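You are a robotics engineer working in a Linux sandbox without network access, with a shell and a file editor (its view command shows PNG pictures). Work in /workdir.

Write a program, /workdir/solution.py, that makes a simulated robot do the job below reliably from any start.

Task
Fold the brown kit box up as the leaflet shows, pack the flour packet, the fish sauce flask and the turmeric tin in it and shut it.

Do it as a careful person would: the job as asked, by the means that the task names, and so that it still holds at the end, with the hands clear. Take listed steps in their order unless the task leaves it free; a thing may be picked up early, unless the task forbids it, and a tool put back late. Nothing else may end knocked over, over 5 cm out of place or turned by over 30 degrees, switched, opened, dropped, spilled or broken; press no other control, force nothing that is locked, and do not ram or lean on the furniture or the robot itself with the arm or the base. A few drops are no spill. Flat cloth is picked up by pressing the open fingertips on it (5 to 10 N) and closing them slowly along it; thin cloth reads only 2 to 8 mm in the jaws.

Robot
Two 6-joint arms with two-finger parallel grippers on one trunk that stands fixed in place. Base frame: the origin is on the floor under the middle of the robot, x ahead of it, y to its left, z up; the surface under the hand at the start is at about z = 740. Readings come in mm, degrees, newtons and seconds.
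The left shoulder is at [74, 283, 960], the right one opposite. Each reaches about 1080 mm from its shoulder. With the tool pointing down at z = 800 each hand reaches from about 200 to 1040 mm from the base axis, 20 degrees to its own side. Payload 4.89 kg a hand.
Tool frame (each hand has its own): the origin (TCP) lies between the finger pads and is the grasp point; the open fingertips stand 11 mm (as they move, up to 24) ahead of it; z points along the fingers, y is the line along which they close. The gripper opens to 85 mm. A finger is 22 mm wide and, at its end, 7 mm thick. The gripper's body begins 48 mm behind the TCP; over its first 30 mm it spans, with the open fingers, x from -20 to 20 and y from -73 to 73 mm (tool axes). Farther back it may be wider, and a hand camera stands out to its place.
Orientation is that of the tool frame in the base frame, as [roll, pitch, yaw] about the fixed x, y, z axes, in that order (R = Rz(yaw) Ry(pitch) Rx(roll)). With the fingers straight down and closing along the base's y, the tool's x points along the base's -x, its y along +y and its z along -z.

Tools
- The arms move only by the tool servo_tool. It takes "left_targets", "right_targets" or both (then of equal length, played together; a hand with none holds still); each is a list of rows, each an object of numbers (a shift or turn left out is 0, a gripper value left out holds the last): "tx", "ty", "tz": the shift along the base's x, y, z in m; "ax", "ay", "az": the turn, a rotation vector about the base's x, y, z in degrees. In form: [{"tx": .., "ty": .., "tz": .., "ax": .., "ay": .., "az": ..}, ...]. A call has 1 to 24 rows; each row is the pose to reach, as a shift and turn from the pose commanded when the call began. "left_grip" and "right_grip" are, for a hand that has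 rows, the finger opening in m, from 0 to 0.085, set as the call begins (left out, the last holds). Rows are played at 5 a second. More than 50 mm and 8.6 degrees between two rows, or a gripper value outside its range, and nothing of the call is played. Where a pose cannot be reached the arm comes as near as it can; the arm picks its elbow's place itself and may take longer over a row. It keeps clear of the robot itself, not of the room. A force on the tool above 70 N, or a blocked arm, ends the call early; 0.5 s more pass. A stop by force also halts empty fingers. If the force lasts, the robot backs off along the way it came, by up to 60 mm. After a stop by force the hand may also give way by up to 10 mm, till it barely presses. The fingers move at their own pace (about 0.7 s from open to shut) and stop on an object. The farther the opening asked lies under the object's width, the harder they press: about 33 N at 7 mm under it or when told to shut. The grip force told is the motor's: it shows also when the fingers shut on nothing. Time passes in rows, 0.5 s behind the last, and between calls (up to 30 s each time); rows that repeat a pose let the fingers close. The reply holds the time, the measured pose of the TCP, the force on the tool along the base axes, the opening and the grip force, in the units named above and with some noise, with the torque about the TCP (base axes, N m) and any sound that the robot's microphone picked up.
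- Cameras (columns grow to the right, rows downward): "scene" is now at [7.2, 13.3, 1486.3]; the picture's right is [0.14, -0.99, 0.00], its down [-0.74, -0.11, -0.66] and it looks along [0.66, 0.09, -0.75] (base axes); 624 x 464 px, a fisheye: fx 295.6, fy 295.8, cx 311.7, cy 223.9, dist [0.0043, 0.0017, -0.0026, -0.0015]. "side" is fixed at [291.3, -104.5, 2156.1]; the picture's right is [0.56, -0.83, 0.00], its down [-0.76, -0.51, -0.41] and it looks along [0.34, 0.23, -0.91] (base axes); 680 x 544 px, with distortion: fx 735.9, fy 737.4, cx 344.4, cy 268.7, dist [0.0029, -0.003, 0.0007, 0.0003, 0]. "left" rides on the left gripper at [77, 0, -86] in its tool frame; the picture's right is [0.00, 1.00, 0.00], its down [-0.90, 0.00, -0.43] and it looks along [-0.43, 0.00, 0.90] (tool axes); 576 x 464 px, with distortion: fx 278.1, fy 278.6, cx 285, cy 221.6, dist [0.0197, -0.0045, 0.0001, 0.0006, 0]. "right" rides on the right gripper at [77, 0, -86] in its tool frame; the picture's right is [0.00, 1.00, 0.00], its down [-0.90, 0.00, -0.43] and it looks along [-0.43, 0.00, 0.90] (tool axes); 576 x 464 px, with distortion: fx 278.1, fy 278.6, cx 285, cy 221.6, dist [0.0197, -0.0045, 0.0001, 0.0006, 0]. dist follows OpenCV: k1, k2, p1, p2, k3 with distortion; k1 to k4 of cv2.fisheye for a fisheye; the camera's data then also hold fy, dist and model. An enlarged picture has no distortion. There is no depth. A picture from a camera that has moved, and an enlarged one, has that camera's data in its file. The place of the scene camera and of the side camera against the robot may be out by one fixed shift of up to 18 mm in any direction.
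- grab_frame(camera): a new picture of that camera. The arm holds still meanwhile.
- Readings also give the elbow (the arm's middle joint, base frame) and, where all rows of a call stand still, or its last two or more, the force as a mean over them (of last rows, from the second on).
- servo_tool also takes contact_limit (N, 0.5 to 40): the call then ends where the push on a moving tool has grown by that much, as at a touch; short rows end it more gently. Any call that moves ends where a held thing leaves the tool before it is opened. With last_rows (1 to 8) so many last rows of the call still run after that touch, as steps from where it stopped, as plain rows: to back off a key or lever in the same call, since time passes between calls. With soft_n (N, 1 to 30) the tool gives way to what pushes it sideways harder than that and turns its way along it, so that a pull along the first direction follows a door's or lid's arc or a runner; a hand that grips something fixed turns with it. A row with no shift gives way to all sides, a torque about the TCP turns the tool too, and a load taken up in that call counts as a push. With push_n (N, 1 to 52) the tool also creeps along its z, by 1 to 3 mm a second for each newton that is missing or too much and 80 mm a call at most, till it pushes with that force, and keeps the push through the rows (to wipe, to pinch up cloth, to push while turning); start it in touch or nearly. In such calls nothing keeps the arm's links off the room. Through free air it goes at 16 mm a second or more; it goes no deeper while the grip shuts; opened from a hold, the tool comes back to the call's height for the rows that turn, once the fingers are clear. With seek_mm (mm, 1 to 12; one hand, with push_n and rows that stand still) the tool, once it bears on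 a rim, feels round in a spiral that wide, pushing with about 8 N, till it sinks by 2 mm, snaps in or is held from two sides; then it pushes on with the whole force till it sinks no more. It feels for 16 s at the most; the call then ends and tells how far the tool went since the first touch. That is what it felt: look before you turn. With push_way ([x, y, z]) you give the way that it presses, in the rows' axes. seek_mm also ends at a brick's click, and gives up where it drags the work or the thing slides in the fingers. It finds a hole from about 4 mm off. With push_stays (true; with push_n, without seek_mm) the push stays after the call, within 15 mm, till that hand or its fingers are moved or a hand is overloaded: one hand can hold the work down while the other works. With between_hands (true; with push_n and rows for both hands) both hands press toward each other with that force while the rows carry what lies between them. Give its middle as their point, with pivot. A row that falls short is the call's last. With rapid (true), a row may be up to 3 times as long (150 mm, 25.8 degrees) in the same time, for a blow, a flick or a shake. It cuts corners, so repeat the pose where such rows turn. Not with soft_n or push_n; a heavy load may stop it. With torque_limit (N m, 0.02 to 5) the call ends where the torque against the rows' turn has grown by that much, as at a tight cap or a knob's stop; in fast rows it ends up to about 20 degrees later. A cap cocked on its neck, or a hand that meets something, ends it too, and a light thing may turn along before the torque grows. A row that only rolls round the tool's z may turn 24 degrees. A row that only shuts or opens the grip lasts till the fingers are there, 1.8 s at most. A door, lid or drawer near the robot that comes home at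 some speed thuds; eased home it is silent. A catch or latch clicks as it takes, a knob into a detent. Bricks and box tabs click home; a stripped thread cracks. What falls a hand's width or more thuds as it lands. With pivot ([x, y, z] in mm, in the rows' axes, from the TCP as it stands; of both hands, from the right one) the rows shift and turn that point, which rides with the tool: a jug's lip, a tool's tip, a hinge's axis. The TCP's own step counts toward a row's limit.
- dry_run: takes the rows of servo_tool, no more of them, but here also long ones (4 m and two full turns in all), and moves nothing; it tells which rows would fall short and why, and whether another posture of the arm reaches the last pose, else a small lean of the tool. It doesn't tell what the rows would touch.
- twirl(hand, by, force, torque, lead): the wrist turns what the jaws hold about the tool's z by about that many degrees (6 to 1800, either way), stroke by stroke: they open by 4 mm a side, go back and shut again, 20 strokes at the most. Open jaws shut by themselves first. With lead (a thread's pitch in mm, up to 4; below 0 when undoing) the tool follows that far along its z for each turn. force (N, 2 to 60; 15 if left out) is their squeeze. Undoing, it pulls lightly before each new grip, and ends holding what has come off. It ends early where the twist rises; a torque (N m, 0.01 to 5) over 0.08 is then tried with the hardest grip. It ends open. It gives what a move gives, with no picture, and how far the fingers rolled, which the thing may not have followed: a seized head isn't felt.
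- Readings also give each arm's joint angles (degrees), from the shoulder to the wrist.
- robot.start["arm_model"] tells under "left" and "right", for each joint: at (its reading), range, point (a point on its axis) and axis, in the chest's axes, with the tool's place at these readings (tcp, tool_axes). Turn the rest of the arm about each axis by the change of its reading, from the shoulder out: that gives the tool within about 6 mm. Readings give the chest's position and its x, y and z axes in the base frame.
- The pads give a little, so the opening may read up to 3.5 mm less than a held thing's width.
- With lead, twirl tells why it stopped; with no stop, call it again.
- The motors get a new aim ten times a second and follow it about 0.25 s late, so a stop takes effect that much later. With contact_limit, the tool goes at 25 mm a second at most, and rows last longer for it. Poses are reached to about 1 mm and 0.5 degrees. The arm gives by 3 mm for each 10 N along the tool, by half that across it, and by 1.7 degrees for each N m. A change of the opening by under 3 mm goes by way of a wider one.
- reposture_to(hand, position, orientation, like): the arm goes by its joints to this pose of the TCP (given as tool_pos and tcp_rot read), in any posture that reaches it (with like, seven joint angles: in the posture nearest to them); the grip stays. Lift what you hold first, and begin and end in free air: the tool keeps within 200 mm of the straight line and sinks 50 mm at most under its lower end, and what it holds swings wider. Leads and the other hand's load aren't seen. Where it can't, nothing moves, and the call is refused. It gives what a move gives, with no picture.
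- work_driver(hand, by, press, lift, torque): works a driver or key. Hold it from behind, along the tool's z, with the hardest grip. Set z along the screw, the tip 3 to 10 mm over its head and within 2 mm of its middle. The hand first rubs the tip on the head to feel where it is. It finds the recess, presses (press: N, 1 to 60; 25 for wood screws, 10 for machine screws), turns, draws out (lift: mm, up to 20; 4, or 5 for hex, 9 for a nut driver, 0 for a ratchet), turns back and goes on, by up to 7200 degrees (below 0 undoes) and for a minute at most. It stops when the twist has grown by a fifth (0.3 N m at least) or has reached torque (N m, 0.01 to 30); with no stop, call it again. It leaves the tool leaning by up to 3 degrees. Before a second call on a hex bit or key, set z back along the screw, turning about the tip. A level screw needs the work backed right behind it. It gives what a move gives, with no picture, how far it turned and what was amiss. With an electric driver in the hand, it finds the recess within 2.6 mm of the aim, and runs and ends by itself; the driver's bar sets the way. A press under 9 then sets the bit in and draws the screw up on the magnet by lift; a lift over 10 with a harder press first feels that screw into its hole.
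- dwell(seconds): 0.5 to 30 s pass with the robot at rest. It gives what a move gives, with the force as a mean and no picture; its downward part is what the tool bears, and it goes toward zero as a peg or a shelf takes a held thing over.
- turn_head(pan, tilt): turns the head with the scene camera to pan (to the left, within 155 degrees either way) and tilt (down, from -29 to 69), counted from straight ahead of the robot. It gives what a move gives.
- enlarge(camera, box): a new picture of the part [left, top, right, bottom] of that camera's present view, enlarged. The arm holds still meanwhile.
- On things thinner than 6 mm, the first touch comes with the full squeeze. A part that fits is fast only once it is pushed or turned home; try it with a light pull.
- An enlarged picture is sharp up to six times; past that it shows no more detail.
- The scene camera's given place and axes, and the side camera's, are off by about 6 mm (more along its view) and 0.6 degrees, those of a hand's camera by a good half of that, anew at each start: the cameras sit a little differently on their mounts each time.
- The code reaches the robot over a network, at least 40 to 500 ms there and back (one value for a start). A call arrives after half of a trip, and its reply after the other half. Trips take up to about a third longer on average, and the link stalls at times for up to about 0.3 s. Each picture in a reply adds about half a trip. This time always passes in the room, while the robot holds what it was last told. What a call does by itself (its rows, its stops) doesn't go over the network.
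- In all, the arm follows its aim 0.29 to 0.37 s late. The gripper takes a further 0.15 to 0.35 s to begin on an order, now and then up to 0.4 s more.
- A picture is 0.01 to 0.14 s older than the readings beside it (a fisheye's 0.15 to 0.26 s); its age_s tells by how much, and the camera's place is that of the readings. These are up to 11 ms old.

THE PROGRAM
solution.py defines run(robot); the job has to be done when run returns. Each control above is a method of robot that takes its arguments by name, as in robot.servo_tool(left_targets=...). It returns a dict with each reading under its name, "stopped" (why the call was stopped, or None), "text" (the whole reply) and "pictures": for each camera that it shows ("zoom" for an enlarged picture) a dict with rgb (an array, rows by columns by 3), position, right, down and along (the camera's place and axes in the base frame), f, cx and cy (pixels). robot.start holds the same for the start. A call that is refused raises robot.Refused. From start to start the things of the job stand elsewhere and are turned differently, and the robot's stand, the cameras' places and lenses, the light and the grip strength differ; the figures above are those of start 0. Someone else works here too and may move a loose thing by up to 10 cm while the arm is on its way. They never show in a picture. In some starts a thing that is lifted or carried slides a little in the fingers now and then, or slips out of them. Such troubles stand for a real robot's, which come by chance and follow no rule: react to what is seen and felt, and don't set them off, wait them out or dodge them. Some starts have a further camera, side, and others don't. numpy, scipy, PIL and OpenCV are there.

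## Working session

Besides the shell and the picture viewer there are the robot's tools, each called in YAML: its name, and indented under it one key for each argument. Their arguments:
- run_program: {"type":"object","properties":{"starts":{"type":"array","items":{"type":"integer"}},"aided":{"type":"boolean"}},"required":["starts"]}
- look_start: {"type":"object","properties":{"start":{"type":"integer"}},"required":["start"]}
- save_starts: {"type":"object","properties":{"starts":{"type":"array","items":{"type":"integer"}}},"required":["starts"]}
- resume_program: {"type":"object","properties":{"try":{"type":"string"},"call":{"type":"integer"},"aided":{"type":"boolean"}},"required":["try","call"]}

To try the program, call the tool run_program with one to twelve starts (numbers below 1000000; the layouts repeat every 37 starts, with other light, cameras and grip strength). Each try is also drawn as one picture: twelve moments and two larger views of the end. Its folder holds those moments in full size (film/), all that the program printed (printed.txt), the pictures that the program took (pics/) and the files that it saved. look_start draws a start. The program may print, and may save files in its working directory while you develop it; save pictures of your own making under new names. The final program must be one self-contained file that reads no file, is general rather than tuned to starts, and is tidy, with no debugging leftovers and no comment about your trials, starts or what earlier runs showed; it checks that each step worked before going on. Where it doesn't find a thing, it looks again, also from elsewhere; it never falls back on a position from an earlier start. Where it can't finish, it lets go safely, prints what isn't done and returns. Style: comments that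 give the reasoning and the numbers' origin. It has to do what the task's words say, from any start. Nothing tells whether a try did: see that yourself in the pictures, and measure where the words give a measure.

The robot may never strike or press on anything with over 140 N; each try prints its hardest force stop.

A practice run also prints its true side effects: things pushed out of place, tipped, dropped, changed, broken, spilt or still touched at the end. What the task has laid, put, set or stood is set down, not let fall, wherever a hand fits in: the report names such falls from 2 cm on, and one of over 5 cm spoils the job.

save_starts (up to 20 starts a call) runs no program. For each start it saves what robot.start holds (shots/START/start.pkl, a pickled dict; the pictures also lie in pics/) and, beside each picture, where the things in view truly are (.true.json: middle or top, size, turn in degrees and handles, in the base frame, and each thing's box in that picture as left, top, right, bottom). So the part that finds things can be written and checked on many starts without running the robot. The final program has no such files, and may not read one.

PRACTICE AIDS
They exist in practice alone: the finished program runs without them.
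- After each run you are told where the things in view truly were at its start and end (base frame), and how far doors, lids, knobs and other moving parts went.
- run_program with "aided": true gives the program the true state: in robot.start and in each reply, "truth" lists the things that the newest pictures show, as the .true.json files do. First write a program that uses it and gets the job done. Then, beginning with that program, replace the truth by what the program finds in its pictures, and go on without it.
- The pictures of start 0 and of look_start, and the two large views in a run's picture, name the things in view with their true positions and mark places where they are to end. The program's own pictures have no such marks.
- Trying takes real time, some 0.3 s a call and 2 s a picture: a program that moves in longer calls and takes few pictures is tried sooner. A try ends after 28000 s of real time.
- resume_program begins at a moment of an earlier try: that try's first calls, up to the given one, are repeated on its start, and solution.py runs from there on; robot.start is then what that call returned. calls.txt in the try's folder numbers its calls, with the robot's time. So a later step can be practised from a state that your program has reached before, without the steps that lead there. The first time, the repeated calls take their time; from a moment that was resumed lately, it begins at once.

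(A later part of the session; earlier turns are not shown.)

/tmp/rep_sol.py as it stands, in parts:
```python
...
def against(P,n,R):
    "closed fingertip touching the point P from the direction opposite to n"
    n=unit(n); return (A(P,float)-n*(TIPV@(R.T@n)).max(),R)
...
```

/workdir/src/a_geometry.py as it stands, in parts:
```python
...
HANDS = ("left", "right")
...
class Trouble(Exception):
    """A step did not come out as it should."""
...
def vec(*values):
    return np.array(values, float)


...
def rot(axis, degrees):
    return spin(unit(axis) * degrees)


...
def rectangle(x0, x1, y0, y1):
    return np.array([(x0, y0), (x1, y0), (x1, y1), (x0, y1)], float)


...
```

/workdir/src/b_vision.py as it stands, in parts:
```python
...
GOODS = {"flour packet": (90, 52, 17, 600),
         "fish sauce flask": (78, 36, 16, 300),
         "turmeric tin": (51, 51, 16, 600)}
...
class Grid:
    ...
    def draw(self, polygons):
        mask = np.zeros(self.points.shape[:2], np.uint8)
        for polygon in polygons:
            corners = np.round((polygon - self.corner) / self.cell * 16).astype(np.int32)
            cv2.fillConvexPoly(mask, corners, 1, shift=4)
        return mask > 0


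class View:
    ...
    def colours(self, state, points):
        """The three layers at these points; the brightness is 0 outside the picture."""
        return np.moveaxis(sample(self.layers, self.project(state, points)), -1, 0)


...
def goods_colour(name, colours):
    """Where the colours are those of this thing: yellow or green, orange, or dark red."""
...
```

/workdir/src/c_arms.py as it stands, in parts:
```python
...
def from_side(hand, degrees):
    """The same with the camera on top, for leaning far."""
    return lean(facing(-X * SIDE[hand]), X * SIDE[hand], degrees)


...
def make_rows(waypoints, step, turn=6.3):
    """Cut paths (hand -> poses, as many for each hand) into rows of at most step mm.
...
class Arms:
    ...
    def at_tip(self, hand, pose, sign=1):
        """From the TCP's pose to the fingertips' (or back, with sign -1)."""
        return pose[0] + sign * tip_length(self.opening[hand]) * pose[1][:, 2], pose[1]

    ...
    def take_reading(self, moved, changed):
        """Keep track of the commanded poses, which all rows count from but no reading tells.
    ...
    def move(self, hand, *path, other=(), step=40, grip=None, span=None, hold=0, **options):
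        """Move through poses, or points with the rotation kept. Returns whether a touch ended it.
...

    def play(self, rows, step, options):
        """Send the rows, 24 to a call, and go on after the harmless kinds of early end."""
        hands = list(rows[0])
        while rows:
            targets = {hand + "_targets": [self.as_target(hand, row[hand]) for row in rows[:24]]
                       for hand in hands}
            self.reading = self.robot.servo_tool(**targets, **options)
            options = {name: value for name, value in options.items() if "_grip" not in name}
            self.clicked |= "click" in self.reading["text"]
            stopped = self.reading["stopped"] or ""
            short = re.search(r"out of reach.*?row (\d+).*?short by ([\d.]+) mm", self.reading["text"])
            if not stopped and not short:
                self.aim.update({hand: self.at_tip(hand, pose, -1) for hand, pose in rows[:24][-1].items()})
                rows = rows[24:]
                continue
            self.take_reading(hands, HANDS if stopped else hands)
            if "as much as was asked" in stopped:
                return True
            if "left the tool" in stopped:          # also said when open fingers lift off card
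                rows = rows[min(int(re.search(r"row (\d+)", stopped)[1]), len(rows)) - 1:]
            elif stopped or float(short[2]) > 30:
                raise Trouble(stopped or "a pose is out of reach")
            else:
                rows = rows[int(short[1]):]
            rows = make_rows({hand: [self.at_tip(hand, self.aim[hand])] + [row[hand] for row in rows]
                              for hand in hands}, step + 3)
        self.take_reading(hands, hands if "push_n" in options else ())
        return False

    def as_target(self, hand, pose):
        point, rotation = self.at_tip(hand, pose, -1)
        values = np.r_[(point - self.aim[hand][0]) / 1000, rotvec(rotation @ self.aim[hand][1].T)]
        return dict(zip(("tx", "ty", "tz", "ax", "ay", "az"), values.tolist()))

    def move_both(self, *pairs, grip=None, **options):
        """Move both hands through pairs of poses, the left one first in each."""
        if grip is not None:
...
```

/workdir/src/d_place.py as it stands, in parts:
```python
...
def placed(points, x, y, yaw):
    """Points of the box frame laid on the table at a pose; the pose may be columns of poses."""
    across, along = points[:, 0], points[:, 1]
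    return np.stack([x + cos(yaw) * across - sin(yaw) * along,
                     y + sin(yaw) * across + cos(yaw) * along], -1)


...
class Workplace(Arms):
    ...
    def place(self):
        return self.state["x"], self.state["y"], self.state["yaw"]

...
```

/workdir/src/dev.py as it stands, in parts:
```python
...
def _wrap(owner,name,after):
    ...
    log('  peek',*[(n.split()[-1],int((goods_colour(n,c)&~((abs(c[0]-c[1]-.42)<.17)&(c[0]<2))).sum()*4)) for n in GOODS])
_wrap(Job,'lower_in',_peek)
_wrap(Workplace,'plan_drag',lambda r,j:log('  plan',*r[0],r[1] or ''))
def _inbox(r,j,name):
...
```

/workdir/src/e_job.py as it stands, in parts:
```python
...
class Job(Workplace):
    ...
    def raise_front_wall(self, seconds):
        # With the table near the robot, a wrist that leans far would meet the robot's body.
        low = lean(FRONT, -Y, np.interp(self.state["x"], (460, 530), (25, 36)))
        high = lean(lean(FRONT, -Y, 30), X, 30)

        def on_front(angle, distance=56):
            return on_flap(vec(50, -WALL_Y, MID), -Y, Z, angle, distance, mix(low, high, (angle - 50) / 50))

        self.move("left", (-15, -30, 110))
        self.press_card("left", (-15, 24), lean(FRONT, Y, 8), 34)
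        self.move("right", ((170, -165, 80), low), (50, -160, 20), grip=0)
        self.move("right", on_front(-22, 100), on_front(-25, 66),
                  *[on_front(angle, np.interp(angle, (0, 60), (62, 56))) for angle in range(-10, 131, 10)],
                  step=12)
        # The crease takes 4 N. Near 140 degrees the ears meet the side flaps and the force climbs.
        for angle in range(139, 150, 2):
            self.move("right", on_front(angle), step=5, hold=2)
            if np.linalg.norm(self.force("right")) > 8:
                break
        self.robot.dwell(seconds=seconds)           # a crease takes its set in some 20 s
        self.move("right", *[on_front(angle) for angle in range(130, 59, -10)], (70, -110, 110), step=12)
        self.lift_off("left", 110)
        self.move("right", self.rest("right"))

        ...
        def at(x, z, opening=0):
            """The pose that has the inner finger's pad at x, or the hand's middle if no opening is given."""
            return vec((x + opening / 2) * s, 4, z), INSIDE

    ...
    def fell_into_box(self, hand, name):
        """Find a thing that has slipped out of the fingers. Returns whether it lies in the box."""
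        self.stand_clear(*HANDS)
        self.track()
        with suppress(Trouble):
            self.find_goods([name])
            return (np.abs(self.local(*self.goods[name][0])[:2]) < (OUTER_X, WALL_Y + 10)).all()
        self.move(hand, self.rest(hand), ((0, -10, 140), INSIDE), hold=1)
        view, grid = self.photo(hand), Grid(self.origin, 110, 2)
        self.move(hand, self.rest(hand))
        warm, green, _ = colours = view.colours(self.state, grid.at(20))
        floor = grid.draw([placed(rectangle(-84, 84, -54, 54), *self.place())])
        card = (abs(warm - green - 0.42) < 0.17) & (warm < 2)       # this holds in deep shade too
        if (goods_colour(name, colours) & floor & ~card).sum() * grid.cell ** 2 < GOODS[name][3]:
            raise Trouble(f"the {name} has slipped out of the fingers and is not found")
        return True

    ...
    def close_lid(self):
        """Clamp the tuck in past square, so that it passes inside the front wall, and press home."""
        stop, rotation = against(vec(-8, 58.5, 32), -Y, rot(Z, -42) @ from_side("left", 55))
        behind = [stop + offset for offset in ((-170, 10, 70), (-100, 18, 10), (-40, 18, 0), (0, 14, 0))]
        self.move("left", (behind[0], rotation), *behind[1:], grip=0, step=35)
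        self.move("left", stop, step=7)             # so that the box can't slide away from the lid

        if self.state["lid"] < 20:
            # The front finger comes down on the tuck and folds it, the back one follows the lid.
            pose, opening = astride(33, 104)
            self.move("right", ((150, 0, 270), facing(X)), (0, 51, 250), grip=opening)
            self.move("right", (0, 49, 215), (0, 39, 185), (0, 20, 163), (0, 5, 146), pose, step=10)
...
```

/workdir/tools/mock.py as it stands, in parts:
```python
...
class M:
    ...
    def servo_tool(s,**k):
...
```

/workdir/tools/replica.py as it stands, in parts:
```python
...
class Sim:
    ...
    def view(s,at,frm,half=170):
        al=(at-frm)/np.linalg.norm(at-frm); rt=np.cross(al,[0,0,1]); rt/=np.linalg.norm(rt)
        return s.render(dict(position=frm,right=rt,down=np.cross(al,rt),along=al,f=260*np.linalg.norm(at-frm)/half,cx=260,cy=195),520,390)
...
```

```bash
cd /workdir && python3 - <<'E'
import re
p='src/e_job.py'; s=open(p).read()
old=s[s.index("        warm, green, _ = colours = view.colours(self.state, grid.at(20))"):s.index("            raise Trouble(f\"the {name} has slipped out")]
new='''        warm, green, bright = colours = view.colours(self.state, grid.at(20))
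        floor = grid.draw([placed(rectangle(-84, 84, -54, 54), *self.place())])
        # Shaded card turns as warm as the goods, but keeps its hue; deep shade tells nothing.
        card = (abs(warm - green - 0.42) < 0.17) & (warm < 2) | (bright < 0.55)
        area = (goods_colour(name, colours) & floor & ~card).sum() * grid.cell ** 2
        if area < GOODS[name][3] / 2:
'''
s=s.replace(old,new)
old='''        stop, rotation = against(vec(-8, 58.5, 32), -Y, rot(Z, -42) @ from_side("left", 55))
'''
new='''        # Swung round the lid as far as the arm's reach allows.
        swing = np.interp(self.state["x"], (675, 700), (42, 36))
        stop, rotation = against(vec(-8, 58.5, 32), -Y, rot(Z, -swing) @ from_side("left", 55))
'''
assert old in s
s=s.replace(old,new)
open(p,'w').write(s)
p='src/dev.py'; s=open(p).read()
s=s.replace("_wrap(Job,'lower_in',_peek)\n","")
open(p,'w').write(s)
E
python3 tools/mock2.py 25 34 13 -k 2>&1 | tail -20; cat tools/edges.json; cat brief
```

```text
start 25 592: The box is folded, packed and shut.
   225 calls 591 s [-14]
start 34 600: The box is folded, packed and shut.
   237 calls 628 s [45, 26, 3]
start 13 550: The box is folded, packed and shut.
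   230 calls 609 s [12, 2]
[543, 548, 456, 501, 406, 447, 549, 547, 498, 547, 403, 498, 453, 550, 452, 394, 548, 538, 541, 504, 402, 452, 458, 499, 549, 592, 454, 449, 452, 445, 500, 448, 452, 448, 600, 547, 493]#!/bin/sh
# compact log of a run (default newest)
d=${1:-$(ls -d /workdir/runs/* | tail -1)}; rm -f /workdir/L; ln -s $d /workdir/L; echo $d
grep -v "good@.* scene" $d/log.txt | grep -v "^  search" | sed 's/<fold_[a-z_]*//; s/move_both<//; s/  */ /g; s/\[ /[/g; s/ \]/]/g' | cut -c1-${W:-170}
```

```bash
cd /workdir && ./build dev
```

```text
1606 solution.py
```

run_program:
  starts: [145,126,113]

```text
start 145: the program ran to its end; ended at 722 s after 314 calls; force stops 0; side effects: none; picture: runs/046_start145/film.png
truly, at the start (base frame, mm): brown kit box middle [784.0, 107.0, 741.0], turned -163.0 degrees; flour packet middle [690.0, 385.0, 748.0], turned 105.0 degrees; brown kit box inside top [785.0, 103.0, 743.0], turned -163.0 degrees; fish sauce flask middle [774.0, -328.0, 748.0], turned -162.0 degrees; turmeric tin middle [661.0, -181.0, 748.0], turned 26.0 degrees; brown kit box right front ear middle [648.0, 162.0, 741.0], turned to -0.0 degrees (shut 90.0, open 0.0); brown kit box front wall middle [758.0, 196.0, 741.0], turned to 0.0 degrees (shut 90.0, open 0.0); brown kit box right outer wall middle [659.0, 70.0, 741.0], turned to -0.0 degrees (shut 90.0, open 0.0); brown kit box left front ear middle [868.0, 228.0, 741.0], turned to -0.0 degrees (shut 90.0, open 0.0); brown kit box right wall top middle [621.0, 59.0, 741.0], turned to 0.0 degrees (shut 90.0, open 0.0); brown kit box right inner wall middle [584.0, 48.0, 741.0], turned to -0.0 degrees (shut 90.0, open 0.0); brown kit box left outer wall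 middle [909.0, 144.0, 741.0], turned to -0.0 degrees (shut 90.0, open 0.0); brown kit box right back ear middle [700.0, -13.0, 741.0], turned to 0.0 degrees (shut 90.0, open 0.0); brown kit box right lid wing middle [732.0, -100.0, 741.0], turned to 0.0 degrees (shut 90.0, open 0.0); brown kit box back wall middle [811.0, 18.0, 741.0], turned to -0.0 degrees (shut 90.0, open 0.0); brown kit box left wall top middle [947.0, 156.0, 741.0], turned to 0.0 degrees (shut 90.0, open 0.0)
truly, at the end (base frame, mm): brown kit box middle [697.0, 83.0, 741.0], turned -93.0 degrees; flour packet middle [702.0, 115.0, 751.0], turned -3.0 degrees; brown kit box inside top [701.0, 83.0, 743.0], turned -93.0 degrees; fish sauce flask middle [699.0, 48.0, 751.0], turned 178.0 degrees; turmeric tin middle [703.0, 106.0, 768.0], turned 35.0 degrees
truly, parts that move: brown kit box right front ear turns from 90 (shut) to 0 (open) degrees: -0 at the start, -18.1 to 167.8 on the way, 89.5 at the end; brown kit box front wall turns from 90 (shut) to 0 (open) degrees: 0 at the start, -4.5 to 143.1 on the way, 89.2 at the end; brown kit box right outer wall turns from 90 (shut) to 0 (open) degrees: -0 at the start, -0.1 to 90.3 on the way, 89.6 at the end; brown kit box left front ear turns from 90 (shut) to 0 (open) degrees: -0 at the start, -18.1 to 172 on the way, 89.5 at the end; brown kit box right wall top turns from 90 (shut) to 0 (open) degrees: 0 at the start, -0.2 to 99 on the way, 92.6 at the end; brown kit box right inner wall turns from 90 (shut) to 0 (open) degrees: -0 at the start, -0 to 109.3 on the way, 86.8 at the end; brown kit box left outer wall turns from 90 (shut) to 0 (open) degrees: -0 at the start, -0.1 to 90.3 on the way, 89.6 at the end; brown kit box right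 back ear turns from 90 (shut) to 0 (open) degrees: 0 at the start, 0 to 150.5 on the way, 89.5 at the end
The box is folded, packed and shut.

start 126: the program did not end by itself; ended at 13900 s after 12491 calls; force stops 0; side effects: kit is still touched; picture: runs/046_start126/film.png
truly, at the start (base frame, mm): brown kit box middle [554.0, -122.0, 741.0], turned -59.0 degrees; flour packet middle [663.0, 307.0, 748.0], turned 120.0 degrees; brown kit box inside top [557.0, -120.0, 743.0], turned -59.0 degrees; fish sauce flask middle [717.0, -453.0, 748.0], turned 44.0 degrees; turmeric tin middle [503.0, -414.0, 748.0], turned -169.0 degrees; brown kit box right front ear middle [535.0, -268.0, 741.0], turned to -0.0 degrees (shut 90.0, open 0.0); brown kit box right inner wall middle [662.0, -301.0, 741.0], turned to 0.0 degrees (shut 90.0, open 0.0); brown kit box left back ear middle [573.0, 24.0, 741.0], turned to 0.0 degrees (shut 90.0, open 0.0); brown kit box right wall top middle [642.0, -267.0, 741.0], turned to 0.0 degrees (shut 90.0, open 0.0); brown kit box left outer wall middle [487.0, -10.0, 741.0], turned to -0.0 degrees (shut 90.0, open 0.0); brown kit box right outer wall middle [621.0, -233.0, 741.0], turned to -0.0 degrees (shut 90.0, open 0.0); brown kit box left wall top middle [466.0, 24.0, 741.0], turned to 0.0 degrees (shut 90.0, open 0.0); brown kit box left lid wing middle [655.0, 67.0, 741.0], turned to 0.0 degrees (shut 90.0, open 0.0); brown kit box left inner wall middle [446.0, 57.0, 741.0], turned to 0.0 degrees (shut 90.0, open 0.0); brown kit box back wall middle [634.0, -74.0, 741.0], turned to -0.0 degrees (shut 90.0, open 0.0); brown kit box front wall middle [474.0, -169.0, 741.0], turned to 0.0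 degrees (shut 90.0, open 0.0)
truly, at the end (base frame, mm): brown kit box middle [474.0, -25.0, 741.0], turned -89.0 degrees; flour packet middle [663.0, 307.0, 748.0], turned 120.0 degrees; brown kit box inside top [478.0, -25.0, 743.0], turned -89.0 degrees; fish sauce flask middle [717.0, -453.0, 748.0], turned 44.0 degrees; turmeric tin middle [503.0, -414.0, 748.0], turned -169.0 degrees; brown kit box back wall middle [547.0, -23.0, 774.0], turned to 63.6 degrees (shut 90.0, open 0.0); brown kit box left back ear middle [543.0, 92.0, 773.0], turned to -0.0 degrees (shut 90.0, open 0.0); brown kit box left outer wall middle [471.0, 105.0, 741.0], turned to 0.0 degrees (shut 90.0, open 0.0); brown kit box front wall middle [381.0, -27.0, 741.0], turned to -0.0 degrees (shut 90.0, open 0.0); brown kit box right front ear middle [385.0, -142.0, 741.0], turned to -0.0 degrees (shut 90.0, open 0.0); brown kit box right back ear middle [549.0, -138.0, 773.0], turned to -0.0 degrees (shut 90.0, open 0.0); brown kit box right outer wall middle [477.0, -155.0, 742.0], turned to 0.0 degrees (shut 90.0, open 0.0); brown kit box lid middle [588.0, -22.0, 856.0], turned to -0.4 degrees (shut 90.0, open 0.0); brown kit box left front ear middle [380.0, 88.0, 741.0], turned to 0.0 degrees (shut 90.0, open 0.0); brown kit box left wall top middle [470.0, 145.0, 742.0], turned to -0.0 degrees (shut 90.0, open 0.0); brown kit box left lid wing middle [585.0, 87.0, 855.0], turned to -0.0 degrees (shut 90.0, open 0.0)
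truly, parts that move: brown kit box right front ear turns from 90 (shut) to 0 (open) degrees: -0 at the start, -0 to -0 on the way, -0 at the end; brown kit box right inner wall turns from 90 (shut) to 0 (open) degrees: 0 at the start, 0 to 0.4 on the way, 0.2 at the end; brown kit box left back ear turns from 90 (shut) to 0 (open) degrees: 0 at the start, 0 to 0 on the way, -0 at the end; brown kit box right wall top turns from 90 (shut) to 0 (open) degrees: 0 at the start, -0.3 to 0 on the way, -0.2 at the end; brown kit box left outer wall turns from 90 (shut) to 0 (open) degrees: -0 at the start, -0.3 to 0.1 on the way, 0 at the end; brown kit box right outer wall turns from 90 (shut) to 0 (open) degrees: -0 at the start, -0 to 0.1 on the way, 0 at the end; brown kit box left wall top turns from 90 (shut) to 0 (open) degrees: 0 at the start, -0.1 to 0 on the way, -0 at the end; brown kit box left lid wing turns from 90 (shut) to 0 (open) degrees: 0 at the start, 0 to 0 on the way, -0 at the end

start 113: the program ran to its end; ended at 722 s after 329 calls; force stops 0; side effects: none; picture: runs/046_start113/film.png
truly, at the start (base frame, mm): brown kit box middle [772.0, -40.0, 741.0], turned 159.0 degrees; flour packet middle [694.0, 364.0, 748.0], turned 14.0 degrees; brown kit box inside top [770.0, -43.0, 743.0], turned 159.0 degrees; fish sauce flask middle [717.0, -399.0, 748.0], turned -32.0 degrees; turmeric tin middle [545.0, -389.0, 748.0], turned -103.0 degrees; brown kit box right front ear middle [697.0, 87.0, 741.0], turned to -0.0 degrees (shut 90.0, open 0.0); brown kit box right inner wall middle [577.0, 36.0, 741.0], turned to 0.0 degrees (shut 90.0, open 0.0); brown kit box right wall top middle [613.0, 22.0, 741.0],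 turned to 0.0 degrees (shut 90.0, open 0.0); brown kit box right outer wall middle [650.0, 7.0, 741.0], turned to -0.0 degrees (shut 90.0, open 0.0); brown kit box tuck flap middle [673.0, -293.0, 741.0], turned to -0.0 degrees (shut 90.0, open 0.0); brown kit box right lid wing middle [603.0, -172.0, 741.0], turned to 0.0 degrees (shut 90.0, open 0.0); brown kit box lid middle [705.0, -212.0, 741.0], turned to -0.0 degrees (shut 90.0, open 0.0); brown kit box front wall middle [805.0, 47.0, 741.0], turned to 0.0 degrees (shut 90.0, open 0.0); brown kit box right back ear middle [631.0, -83.0, 741.0], turned to 0.0 degrees (shut 90.0, open 0.0); brown kit box left lid wing middle [807.0, -251.0, 741.0], turned to 0.0 degrees (shut 90.0, open 0.0); brown kit box back wall middle [738.0, -127.0, 741.0], turned to -0.0 degrees (shut 90.0, open 0.0)
truly, at the end (base frame, mm): brown kit box middle [536.0, 9.0, 741.0], turned -92.0 degrees; flour packet middle [534.0, 40.0, 751.0], turned -2.0 degrees; brown kit box inside top [540.0, 9.0, 743.0], turned -92.0 degrees; fish sauce flask middle [535.0, -27.0, 751.0], turned -1.0 degrees; turmeric tin middle [538.0, 34.0, 768.0], turned -91.0 degrees; brown kit box left wall top middle [538.0, 99.0, 814.0], turned to 92.4 degrees (shut 90.0, open 0.0); brown kit box right wall top middle [533.0, -82.0, 814.0], turned to 92.5 degrees (shut 90.0, open 0.0); brown kit box left front ear middle [507.0, 100.0, 777.0], turned to 89.5 degrees (shut 90.0, open 0.0)
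truly, parts that move: brown kit box right front ear turns from 90 (shut) to 0 (open) degrees: -0 at the start, -14 to 171.5 on the way, 89.5 at the end; brown kit box right inner wall turns from 90 (shut) to 0 (open) degrees: 0 at the start, 0 to 109.7 on the way, 86.9 at the end; brown kit box right wall top turns from 90 (shut) to 0 (open) degrees: 0 at the start, -0.3 to 98.1 on the way, 92.5 at the end; brown kit box right outer wall turns from 90 (shut) to 0 (open) degrees: -0 at the start, -0.1 to 90.3 on the way, 89.6 at the end; brown kit box tuck flap turns from 90 (shut) to 0 (open) degrees: -0 at the start, -0 to 116 on the way, 88.3 at the end; brown kit box right lid wing turns from 90 (shut) to 0 (open) degrees: 0 at the start, -0.2 to 168.5 on the way, 89.2 at the end; brown kit box lid turns from 90 (shut) to 0 (open) degrees: -0 at the start, -13.4 to 91.4 on the way, 91.4 at the end; brown kit box front wall turns from 90 (shut) to 0 (open) degrees: 0 at the start, -4.1 to 141.8 on the way, 89.2 at the end
The box is folded, packed and shut.
```

```bash
cd /workdir; wc -l runs/046_start126/{log,moves}.txt; head -c 6000 runs/046_start126/log.txt | cut -c1-330; echo ...; tail -3 runs/046_start126/moves.txt | cut -c1-600; grep "==" runs/046_start145/log.txt | cut -c1-200;  grep "==" runs/046_start113/log.txt | cut -c1-200
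```

```text
  12459 runs/046_start126/log.txt
  12536 runs/046_start126/moves.txt
  24995 total
  search 572 -120 -60 score 0.88
  search 554 -120 -60 score 0.88
  survey x553.2 y-120.8 yaw-59.0  edge 396.4 0.03 scene[-5.9  7.4  5.9  0.3 -0.3 -0.7  0.3] left[-0.9  0.6 -2.8  0.4  0.   0.3  0.4] right[ 1.6  3.3 -3.   0.1 -0.1 -0.3  0.2]
== survey call 14 t29 real49 
  good@15 scene flour packet [663. 309.] 120
  good@16 scene fish sauce flask [ 717. -453.] 46
  good@16 scene turmeric tin [ 502.5 -415.5] 0
  plan [ 578.9 -105.4  -59. ] [540.2 -62.7 -74.5] [501.4 -20.  -90. ] 
19 t42 move_both<drag l [-176.7  448.4    5.1] F[-3.6 -1.5  8.5] w0.0 G13 r [175.3 658.8   5.2] F[0.5 1.7 8.4] w0.0 G13 
21 t48 move_both<drag l [-252.5  458.2    5. ] F[ 4.  -0.3 10.5] w0.0 G13 r [145.  559.1   5. ] F[2.  3.  8.8] w0.0 G13 
22 t51 move_both<drag l [-279.9  464.6    5. ] F[ 3.2 -0.5 10.5] w0.0 G13 r [127.1 516.7   4.9] F[ 3.1  5.4 11.4] w0.0 G14 
  track@25 place_blank n355 a0.86 x498.1 y-67.2 yaw-77.6 
  good@26 scene flour packet [663. 309.] 120
  good@27 scene fish sauce flask [ 717. -453.] 46
  good@27 scene turmeric tin [ 502.5 -415.5] 0
  plan [527.4 -60.8 -77.6] [514.4 -40.4 -83.8] [501.4 -20.  -90. ] 
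29 t68 move_both<drag l [-200.6  454.3    5.2] F[ 3.4 -0.9 11.5] w0.0 G14 r [200.6 542.6   5.1] F[ 1.1 -1.   9.4] w0.0 G13 
31 t74 move_both<drag l [-239.8  467.5    5.2] F[ 2.8 -1.3 11. ] w0.0 G13 r [169.9 491.    4.9] F[ 2.7  4.7 11.7] w0.0 G14 
32 t77 move_both<drag l [-252.1  472.3    5. ] F[ 2.8 -2.8 13.8] w0.0 G14 r [158.1 473.3   4.9] F[4.1 4.2 9.1] w0.0 G13 
  track@35 place_blank n333 a0.82 x476.1 y-35.6 yaw-87.0 
  good@36 scene flour packet [663. 309.] 120
  good@37 scene fish sauce flask [ 717. -453.] 46
  good@37 scene turmeric tin [ 502.5 -415.5] 0
  plan [506.1 -34.1 -87. ] [503.7 -27.  -88.5] [501.4 -20.  -90. ] 
39 t94 move_both<drag l [-205.3  465.7    5.2] F[ 0.7 -2.3 10.6] w0.0 G13 r [204.1 486.6   5.2] F[ 0.6 -1.6 10. ] w0.0 G13 
41 t98 move_both<drag l [-224.5  473.4    5.2] F[ 2.8 -3.  10.4] w0.0 G13 r [185.  468.1   5. ] F[2.5 2.8 9.1] w0.0 G13 
  track@44 place_blank n339 a0.82 x472.1 y-23.0 yaw-89.7 
  good@45 scene flour packet [663.  307.5] 120
  good@46 scene fish sauce flask [ 717. -453.] 46
  good@46 scene turmeric tin [ 502.5 -415.5] 0
  plan [502.1 -22.8 -89.7] [501.8 -21.4 -89.9] [501.4 -20.  -90. ] 
== place_blank call 46 t104 real250 
57 t140 raise_back_wall<fold_back_wall r [49.8 24.  45.1] F[0.6 9.5 4. ] w0.0 G18 
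  track@62 fold_back_wall n260 a0.68 x468.9 y-21.5 yaw-88.4 back=72.6
== fold_back_wall call 62 t155 real371 
67 t169 raise_front_wall<fold_front_wall r [ 181.6 -146.7   86.1] F[0.  0.6 0.5] w0.0 G18 right hand out of reach, approached as far as the arm can: row 14 (row 14: the arm would meet the robot's body; short by 10.0 mm and 4.0 degrees)
68 t170 raise_front_wall<fold_front_wall r [ 181.6 -146.7   86.1] F[0.3 0.7 0.2] w0.0 G18 right hand out of reach, approached as far as the arm can: row 1 (row 1: the arm would meet the robot's body; short by 14.0 mm and 6.0 degrees)
69 t171 raise_front_wall<fold_front_wall r [ 181.5 -147.3   86.3] F[-0.1  0.5 -0.1] w0.0 G18 right hand out of reach, approached as far as the arm can: row 1 (row 1: the arm would meet the robot's body; short by 13.0 mm and 6.0 degrees)
70 t172 raise_front_wall<fold_front_wall r [ 181.5 -147.2   86.3] F[-0.1  0.3 -0.7] w0.0 G18 right hand out of reach, approached as far as the arm can: row 1 (row 1: the arm would meet the robot's body; short by 12.0 mm and 6.0 degrees)
71 t174 raise_front_wall<fold_front_wall r [ 181.5 -147.2   86.3] F[-0.1 -0.3 -0.3] w0.0 G18 right hand out of reach, approached as far as the arm can: row 1 (row 1: the arm would meet the robot's body; short by 13.0 mm and 6.0 degrees)
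72 t175 raise_front_wall<fold_front_wall r [ 181.5 -147.2   86.3] F[0.  0.6 0.4] w0.0 G19 right hand out of reach, approached as far as the arm can: row 1 (row 1: the arm would meet the robot's body; short by 13.0 mm and 6.0 degrees)
73 t176 raise_front_wall<fold_front_wall r [ 180.7 -147.6   86.3] F[ 0.5  0.4 -0.2] w0.0 G19 right hand out of reach, approached as far as the arm can: row 1 (row 1: the arm would meet the robot's body; short by 12.0 mm and 5.0 degrees)
74 t177 raise_front_wall<fold_front_wall r [ 180.7 -147.6   86.2] F[-0.2  0.8  0.1] w0.0 G19 right hand out of reach, approached as far as the arm can: row 1 (row 1: the arm would meet the robot's body; short by 12.0 mm and 5.0 degrees)
75 t178 raise_front_wall<fold_front_wall r [ 180.7 -147.6   86.2] F[ 0.6 -0.  -0.2] w0.0 G19 right hand out of reach, approached as far as the arm can: row 1 (row 1: the arm would meet the robot's body; short by 12.0 mm and 5.0 degrees)
76 t179 raise_front_wall<fold_front_wall r [ 180.7 -147.6   86.2] F[-0.3 -0.5  0.4] w0.0 G18 right hand out of reach, approached as far as the arm can: row 1 (row 1: the arm would meet the robot's body; short by 12.0 mm and 5.0 degrees)
77 t180 raise_front_wall<fold_front_wall r [ 180.7 -147.6   86.2] F[-0.2 -0.6 -0.3] w0.0 G18 right hand out of reach, approached as far as the arm can: row 1 (row 1: the arm would meet the robot's body; short by 12.0 mm and 5.0 degrees)
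78 t181 raise_front_wall<fold_front_wall r [ 180.7 -147.6   86.2] F[-0.2 -0.3  0.2] w0.0 G18 right hand out of reach, approached as far as the arm can: row 1 (row 1: the arm would meet the robot's body; short by 12.0 mm and 5.0 degrees)
79 t182 raise_front_wall<fold_front_wall r [ 180.7 -147.6   86.2] F[-0.1  0.7 -0.2] w0.0 G18 right hand out of reach, approached as far as the arm can: row 1 (row 1: the arm would meet the robot's body; short by 12.0 mm and 5.0 degrees)
80 t184 raise_front_wall<fold_front_wall r [ 180.7 -147.6   86.2] F[-0.8 -0.3 -0.2] w0.0 G19 right hand out of reach, approached as far as the arm can: row 1 (row 1: the arm would meet the robot's body; short by 13.0 mm and 5.0 degrees)
81 t185 raise_front_wall<fold_front_wall r [ 180.7 -147.6   86.2] F[-0.5  0.  -0.8] w0.0 G18 right hand out of reach, approached as far as the arm can: row 1 (row 1: the arm would meet the 
...
12488 t13896 raise_front_wall<fold_front_wall r [ 180.8 -147.2   86. ] F[-0.1  0.2 -0.2] w0.0 G18 right hand out of reach, approached as far as the arm can: row 1 (row 1: the arm would meet the robot's body; short by 13.0 mm and 5.0 degrees)
12489 t13897 raise_front_wall<fold_front_wall r [ 180.8 -147.2   86. ] F[-0.4 -0.3 -0.3] w0.0 G19 right hand out of reach, approached as far as the arm can: row 1 (row 1: the arm would meet the robot's body; short by 12.0 mm and 5.0 degrees)
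12490 t13898 raise_front_wall<fold_front_wall r [ 180.8 -147.2   86. ] F[ 1.2  0.8 -0.1] w0.0 G19 right hand out of reach, approached as far as the arm can: row 1 (row 1: the arm would meet the robot's body; short by 12.0 mm and 5.0 degrees)
== survey call 14 t28 real48 
== place_blank call 90 t188 real461 
== fold_back_wall call 106 t236 real574 
== fold_front_wall call 124 t296 real719 
== fold_ears call 160 t392 real1011 
== fold_left_wall call 192 t461 real1178 
== fold_right_wall call 221 t515 real1275 
== pack call 235 t544 real1304 
== pack call 249 t577 real1337 
== pack call 263 t605 real1366 
== fold_lid_flaps call 295 t679 real1557 
== shut_lid call 314 t722 real1656 
== survey call 14 t27 real46 
== place_blank call 103 t206 real568 
== fold_back_wall call 119 t253 real673 
== fold_front_wall call 137 t312 real814 
== fold_ears call 173 t406 real1095 
== fold_left_wall call 205 t471 real1238 
== fold_right_wall call 235 t526 real1327 
== pack call 249 t554 real1358 
== pack call 263 t582 real1388 
== pack call 277 t609 real1420 
== fold_lid_flaps call 309 t681 real1636 
== shut_lid call 329 t722 real1708 
```

```bash
cd /workdir && grep -n "while " src/[a-e]*.py; grep -E "track@.*(place_blank|fold_back)" runs/041_start47/log.txt | tail -2; grep -h "out of reach" runs/04[0-5]*/log.txt runs/046_start1{45,13}/log.txt | cut -c1-260; cat xp; ls exp | tail -30; grep -l dry_run exp/*.py; grep -A12 -m1 "dry" runs/030*/printed.txt | cut -c1-300 | head -20
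python3 - <<'E'
p='/workdir/src/c_arms.py'; s=open(p).read()
old=s[s.index("    def play(self, rows, step, options):"):s.index("    def as_target(self")]
new='''    def play(self, rows, step, options):
        """Send the rows, 24 to a call, and go on after the harmless kinds of early end."""
        hands, bridge = list(rows[0]), []
        for _ in range(len(rows) // 24 + 8):
            batch = (bridge + rows)[:24]
            targets = {hand + "_targets": [self.as_target(hand, row[hand]) for row in batch]
                       for hand in hands}
            self.reading = self.robot.servo_tool(**targets, **options)
            options = {name: value for name, value in options.items() if "_grip" not in name}
            text, stopped = self.reading["text"], self.reading["stopped"] or ""
            self.clicked |= "click" in text
            short = re.search(r"out of reach.*?row (\\d+).*?short by ([\\d.]+) mm", text)
            if not stopped and not short:
                self.aim.update({hand: self.at_tip(hand, batch[-1][hand], -1) for hand in hands})
                rows, bridge = (bridge + rows)[24:], []
                if not rows:
                    self.take_reading(hands, hands if "push_n" in options else ())
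                    return False
                continue
            self.take_reading(hands, HANDS if stopped else hands)
            if "as much as was asked" in stopped:
                return True
            if "left the tool" in stopped:          # also said when open fingers lift off card
                done = int(re.search(r"row (\\d+)", stopped)[1]) - 1 - len(bridge)
                rows = rows[np.clip(done, 0, len(rows) - 1):]
            elif stopped or float(short[2]) > 30:
                raise Trouble(stopped or "a pose is out of reach")
            else:                                   # cut the corner that can't be reached
                rows = rows[max(int(short[1]) - len(bridge), 1):]
                if not rows:
                    return False
            bridge = make_rows({hand: [self.at_tip(hand, self.aim[hand]), rows[0][hand]]
                                for hand in hands}, step + 3)[:-1]
        raise Trouble("a move keeps ending early")

'''
s=s.replace(old,new); open(p,'w').write(s)
p='/workdir/src/e_job.py'; s=open(p).read()
old='''        self.move("right", ((170, -165, 80), low), (50, -160, 20), grip=0)
'''
new='''        self.move("right", ((190, -60, 115), low), (60, -152, 45), (50, -160, 20), grip=0)
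'''
assert old in s
s=s.replace(old,new); open(p,'w').write(s)
E
```

```text
src/a_geometry.py:6:while the other folds. And a crease springs back to 0.5 to 0.6 of the angle it was bent to (the
src/b_vision.py:278:    while share.max() > 1 and len(matches) < 4:
src/c_arms.py:150:        while rows:
src/d_place.py:16:# Where flaps and hands come lower than the goods are high while the box is folded.
src/dev.py:16:    while f:
src/e_job.py:175:        # Bent up once, the flap stays on the finger while the right hand changes its hold.
  track@90 place_blank n337 a0.83 x474.1 y-19.6 yaw-90.7 err[-0.9  0.4  0.3] 
  track@108 fold_back_wall n279 a0.72 x470.9 y-18.2 yaw-89.9 err[-1.1  0.8  0.1] back=72.5(72.2)
113 t266 raise_front_wall<fold_front_wall r [ 176.3 -155.5   84.2] F[ 0.5  0.9 -0.6] w0.0 right hand out of reach, approached as far as the arm can: row 15 (row 15: the arm would meet the robot's body; short by 13.0 mm and 6.0 degrees)
114 t306 raise_front_wall<fold_front_wall r [ 176.6 -154.6   83.4] F[-0.2  0.4 -0.8] w0.0 right hand out of reach, approached as far as the arm can: row 16 (row 16: the arm would meet the robot's body; short by 16.0 mm and 8.0 degrees)
3 t452 over l [-215.7  -11.2   60.2] F[ 0.4  0.2 -0.4] w0.3 left hand out of reach, approached as far as the arm can: row 12 (row 12: joint 3 at its end (1 is at the shoulder); short by 22.0 mm and 4.0 degrees)
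4 t453 over l [-214.2  -10.8   60.3] F[-0.6  0.2  0. ] w0.3 left hand out of reach, approached as far as the arm can: row 1 (row 1: joint 3 at its end (1 is at the shoulder); short by 11.0 mm and 2.0 degrees)
5 t454 over l [-213.3  -10.6   61.8] F[-1.1 -0.8 -0.1] w0.3 left hand out of reach, approached as far as the arm can: row 1 (row 1: joint 3 at its end (1 is at the shoulder); short by 23.0 mm and 4.0 degrees)
6 t455 over l [-212.1   -9.5   63.1] F[-0.5 -0.5  0.6] w0.3 left hand out of reach, approached as far as the arm can: row 1 (row 1: joint 3 at its end (1 is at the shoulder); short by 12.0 mm and 2.0 degrees)
7 t456 over l [-210.9   -8.8   64.3] F[-0.1  0.2  0.6] w0.3 left hand out of reach, approached as far as the arm can: row 1 (row 1: joint 3 at its end (1 is at the shoulder); short by 12.0 mm and 2.0 degrees)
8 t457 over l [-209.    -8.6   66.7] F[-0.3  0.5  0. ] w0.3 left hand out of reach, approached as far as the arm can: row 1 (row 1: joint 3 at its end (1 is at the shoulder); short by 12.0 mm and 1.0 degrees)
9 t458 over l [-208.    -7.9   66.7] F[0.4 0.8 0.1] w0.3 left hand out of reach, approached as far as the arm can: row 1 (row 1: joint 3 at its end (1 is at the shoulder); short by 11.0 mm and 1.0 degrees)
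10 t459 over l [-207.3   -7.4   68.1] F[-0.3  0.4  0.2] w0.3 left hand out of reach, approached as far as the arm can: row 1 (row 1: joint 3 at its end (1 is at the shoulder); short by 22.0 mm and 3.0 degrees)
11 t460 over l [-205.6   -6.2   71.2] F[-0.7  0.6  1.2] w0.3 left hand out of reach, approached as far as the arm can: row 1 (row 1: joint 3 at its end (1 is at the shoulder); short by 12.0 mm and 1.0 degrees)
12 t461 over l [-203.3   -5.7   73.3] F[-0.1 -0.3  0.7] w0.3 left hand out of reach, approached as far as the arm can: row 1 (row 1: joint 3 at its end (1 is at the shoulder); short by 10.0 mm and 1.0 degrees)
13 t462 over l [-201.6   -4.6   75.3] F[0.  0.3 0.7] w0.3 left hand out of reach, approached as far as the arm can: row 1 (row 1: joint 3 at its end (1 is at the shoulder); short by 10.0 mm and 1.0 degrees)
14 t463 over l [-199.6   -4.1   77.7] F[ 0.1  0.4 -1.6] w0.3 left hand out of reach, approached as far as the arm can: row 1 (row 1: joint 3 at its end (1 is at the shoulder); short by 19.0 mm and 2.0 degrees)
15 t464 over l [-195.3   -2.7   82.7] F[-1.4 -0.4  0.4] w0.3 left hand out of reach, approached as far as the arm can: row 1 (row 1: joint 3 at its end (1 is at the shoulder); short by 8.0 mm and 1.0 degrees)
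16 t465 over l [-194.5   -2.2   84.7] F[-0.1 -0.6 -0.1] w0.3 left hand out of reach, approached as far as the arm can: row 1 (row 1: joint 3 at its end (1 is at the shoulder); short by 19.0 mm and 2.0 degrees)
298 t680 close_lid<shut_lid l [-161.4   76.9   88. ] F[ 0.1 -0.1  0.5] w0.1 G15 left hand out of reach, approached as far as the arm can: row 11 (row 11: joint 3 at its end (1 is at the shoulder); short by 11.0 mm and 1.0 degrees)
299 t682 close_lid<shut_lid l [-116.7   80.6   48.5] F[-0.3 -1.2  0.1] w0.1 G15 left hand out of reach, approached as far as the arm can: row 3 (row 3: joint 3 at its end (1 is at the shoulder); short by 11.0 mm and 0.0 degrees)
300 t683 close_lid<shut_lid l [-87.7  82.3  38.4] F[0.2 0.4 0.2] w0.1 G15 left hand out of reach, approached as far as the arm can: row 2 (row 2: joint 3 at its end (1 is at the shoulder); short by 10.0 mm and 0.0 degrees)
301 t684 close_lid<shut_lid l [-58.7  81.5  33.2] F[0.1 0.5 0.4] w0.1 G15 left hand out of reach, approached as far as the arm can: row 2 (row 2: joint 3 at its end (1 is at the shoulder); short by 10.0 mm and 1.0 degrees)
302 t685 close_lid<shut_lid l [-38.4  82.   32.4] F[-0.1  0.2 -0.1] w0.1 G14 left hand out of reach, approached as far as the arm can: row 1 (row 1: joint 3 at its end (1 is at the shoulder); short by 11.0 mm and 1.0 degrees)
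316 t714 close_lid<shut_lid l [-38.6  80.6  31.8] F[ 0.8 -0.6 -0.1] w0.1 G15 left hand out of reach, approached as far as the arm can: row 3 (row 3: joint 3 at its end (1 is at the shoulder); short by 10.0 mm and 0.0 degrees)
317 t715 close_lid<shut_lid l [-59.9  82.4  34.9] F[-1.  -0.1 -0.3] w0.1 G15 left hand out of reach, approached as far as the arm can: row 2 (row 2: joint 3 at its end (1 is at the shoulder); short by 8.0 mm and 0.0 degrees)
318 t716 close_lid<shut_lid l [-80.4  82.5  36.9] F[-1.2  0.4  0.7] w0.1 G15 left hand out of reach, approached as far as the arm can: row 2 (row 2: joint 3 at its end (1 is at the shoulder); short by 7.0 mm and 0.0 degrees)
319 t718 close_lid<shut_lid l [-161.6   76.3   87.4] F[ 0.7 -0.8 -0.5] w0.1 G15 left hand out of reach, approached as far as the arm can: row 6 (row 6: joint 3 at its end (1 is at the shoulder); short by 23.0 mm and 0.0 degrees)
#!/bin/sh
cd /workdir; ./build dev >/dev/null; cat $1 >> solution.py; python3 -m py_compile solution.py
e1.py
e2.py
e3.py
e4.py
e5.py
e6.py
e7.py
f1.py
f2.py
f3.py
f4.py
g1.py
glib.py
lib.py
p.py
p2.py
p3.py
r.py
r2.py
r3.py
scan.py
scan2.py
t1.py
t2.py
t3.py
t4.py
t5.py
t6.py
exp/scan.py
exp/scan2.py
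```

```bash
cd /workdir && sed -i 's|for _ in range(len(rows) // 24 + 8):|for _ in range(len(rows) + 3):|' src/c_arms.py && cat exp/scan2.py | head -40; ls runs/030*/; head -c 1200 runs/030*/log.txt; tail -2 runs/030*/calls.txt | cut -c1-200
```

```text
def run(robot):
    b=Bot(robot); b.setbox([620,0],-90)
    b.go(left=[((-280,40,280),b.pose('left')[1]),((-280,0,280),CAMF)],right=[((200,0,280),CAMF)],step=45)
    B=b.B; p0,R0=b.cmd['right']
    def test(L,o):
        L=[(o+B@(A(p,float)-R[:,2]*24.2),B@R) for p,R in L]
        t=robot.dry_run(right_targets=[dict(zip(('tx','ty','tz','ax','ay','az'),map(float,[*(p-p0)/1000,*Rot.from_matrix(R@R0.T).as_rotvec(degrees=True)]))) for p,R in L])['text']
        import re
        m=re.search(r'short: row ([\d, ]+) .*?short by ([\d.]+)',t); return m.group(1).replace(' ','')+'/'+m.group(2) if m else 'ok'
    for bx,by in((455,0),(455,-110),(455,90),(490,0)):
        for a,c,yaw in((36,0,0),(30,0,0),(25,0,0),(20,0,0),(30,20,0),(25,25,0),(30,-15,0),(30,0,40),(30,0,-40)):
            Ra=lean(lean(rot(Z,yaw)@CAMF,-Y,a),X,c); R1=lean(lean(CAMF,-Y,30),X,30); H=(50,-56.5,1.5); P=lambda t,r=56:against(*wallpt(H,-Y,t,r),mix(Ra,R1,(t-50)/50))
            L=[((150,-100,150),CAMF),((50,-160,50),Ra),P(-20,90),P(-25,66),P(0,62),P(30,59),P(60),P(90),P(120),((120,-140,70),R1),((250,-100,130),CAMF)]
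            log(bx,by,a,c,yaw,test(L,A([bx,by,740.])))
calls.txt
film.png
log.txt
printed.txt
replies.txt
solution.py
455 0 36 0 0 3,4,5,10,11/57.0
455 0 30 0 0 3,10,11/35.0
455 0 25 0 0 10,11/43.0
455 0 20 0 0 10,11/43.0
455 0 30 20 0 3,10,11/45.0
455 0 25 25 0 10,11/42.0
455 0 30 -15 0 3,10,11/42.0
455 0 30 0 40 10,11/43.0
455 0 30 0 -40 10,11/43.0
455 -110 36 0 0 2,3,4,5,6,7,8,9,10,11/46.0
455 -110 30 0 0 3,8,9,10,11/35.0
455 -110 25 0 0 8,9,10,11/12.0
455 -110 20 0 0 8,9,10,11/9.0
455 -110 30 20 0 2,3,4,5,6,7,8,9,10,11/72.0
455 -110 25 25 0 2,3,4,5,6,7,8,9,10,11/68.0
455 -110 30 -15 0 3,9,10,11/42.0
455 -110 30 0 40 8,9,10,11/13.0
455 -110 30 0 -40 2,3,4,5,8,9,10,11/30.0
455 90 36 0 0 3,4,5/57.0
455 90 30 0 0 3/33.0
455 90 25 0 0 ok
455 90 20 0 0 ok
455 90 30 20 0 3/45.0
455 90 25 25 0 ok
455 90 30 -15 0 3/42.0
455 90 30 0 40 ok
455 90 30 0 -40 ok
490 0 36 0 0 10,11/20.0
490 0 30 0 0 10,11/19.0
490 0 25 0 0 10,11/19.0
490 0 20 0 0 10,11/19.0
490 0 30 20 0 10,11/19.0
490 0 25 25 0 10,11/19.0
490 0 30 -15 0 10,11/20.0
490 0 30 0 40 10,11/22.0
490 0 30 0 -40 10,11/19.0
224 447.5 s dry_run
225 447.6 s dry_run
```

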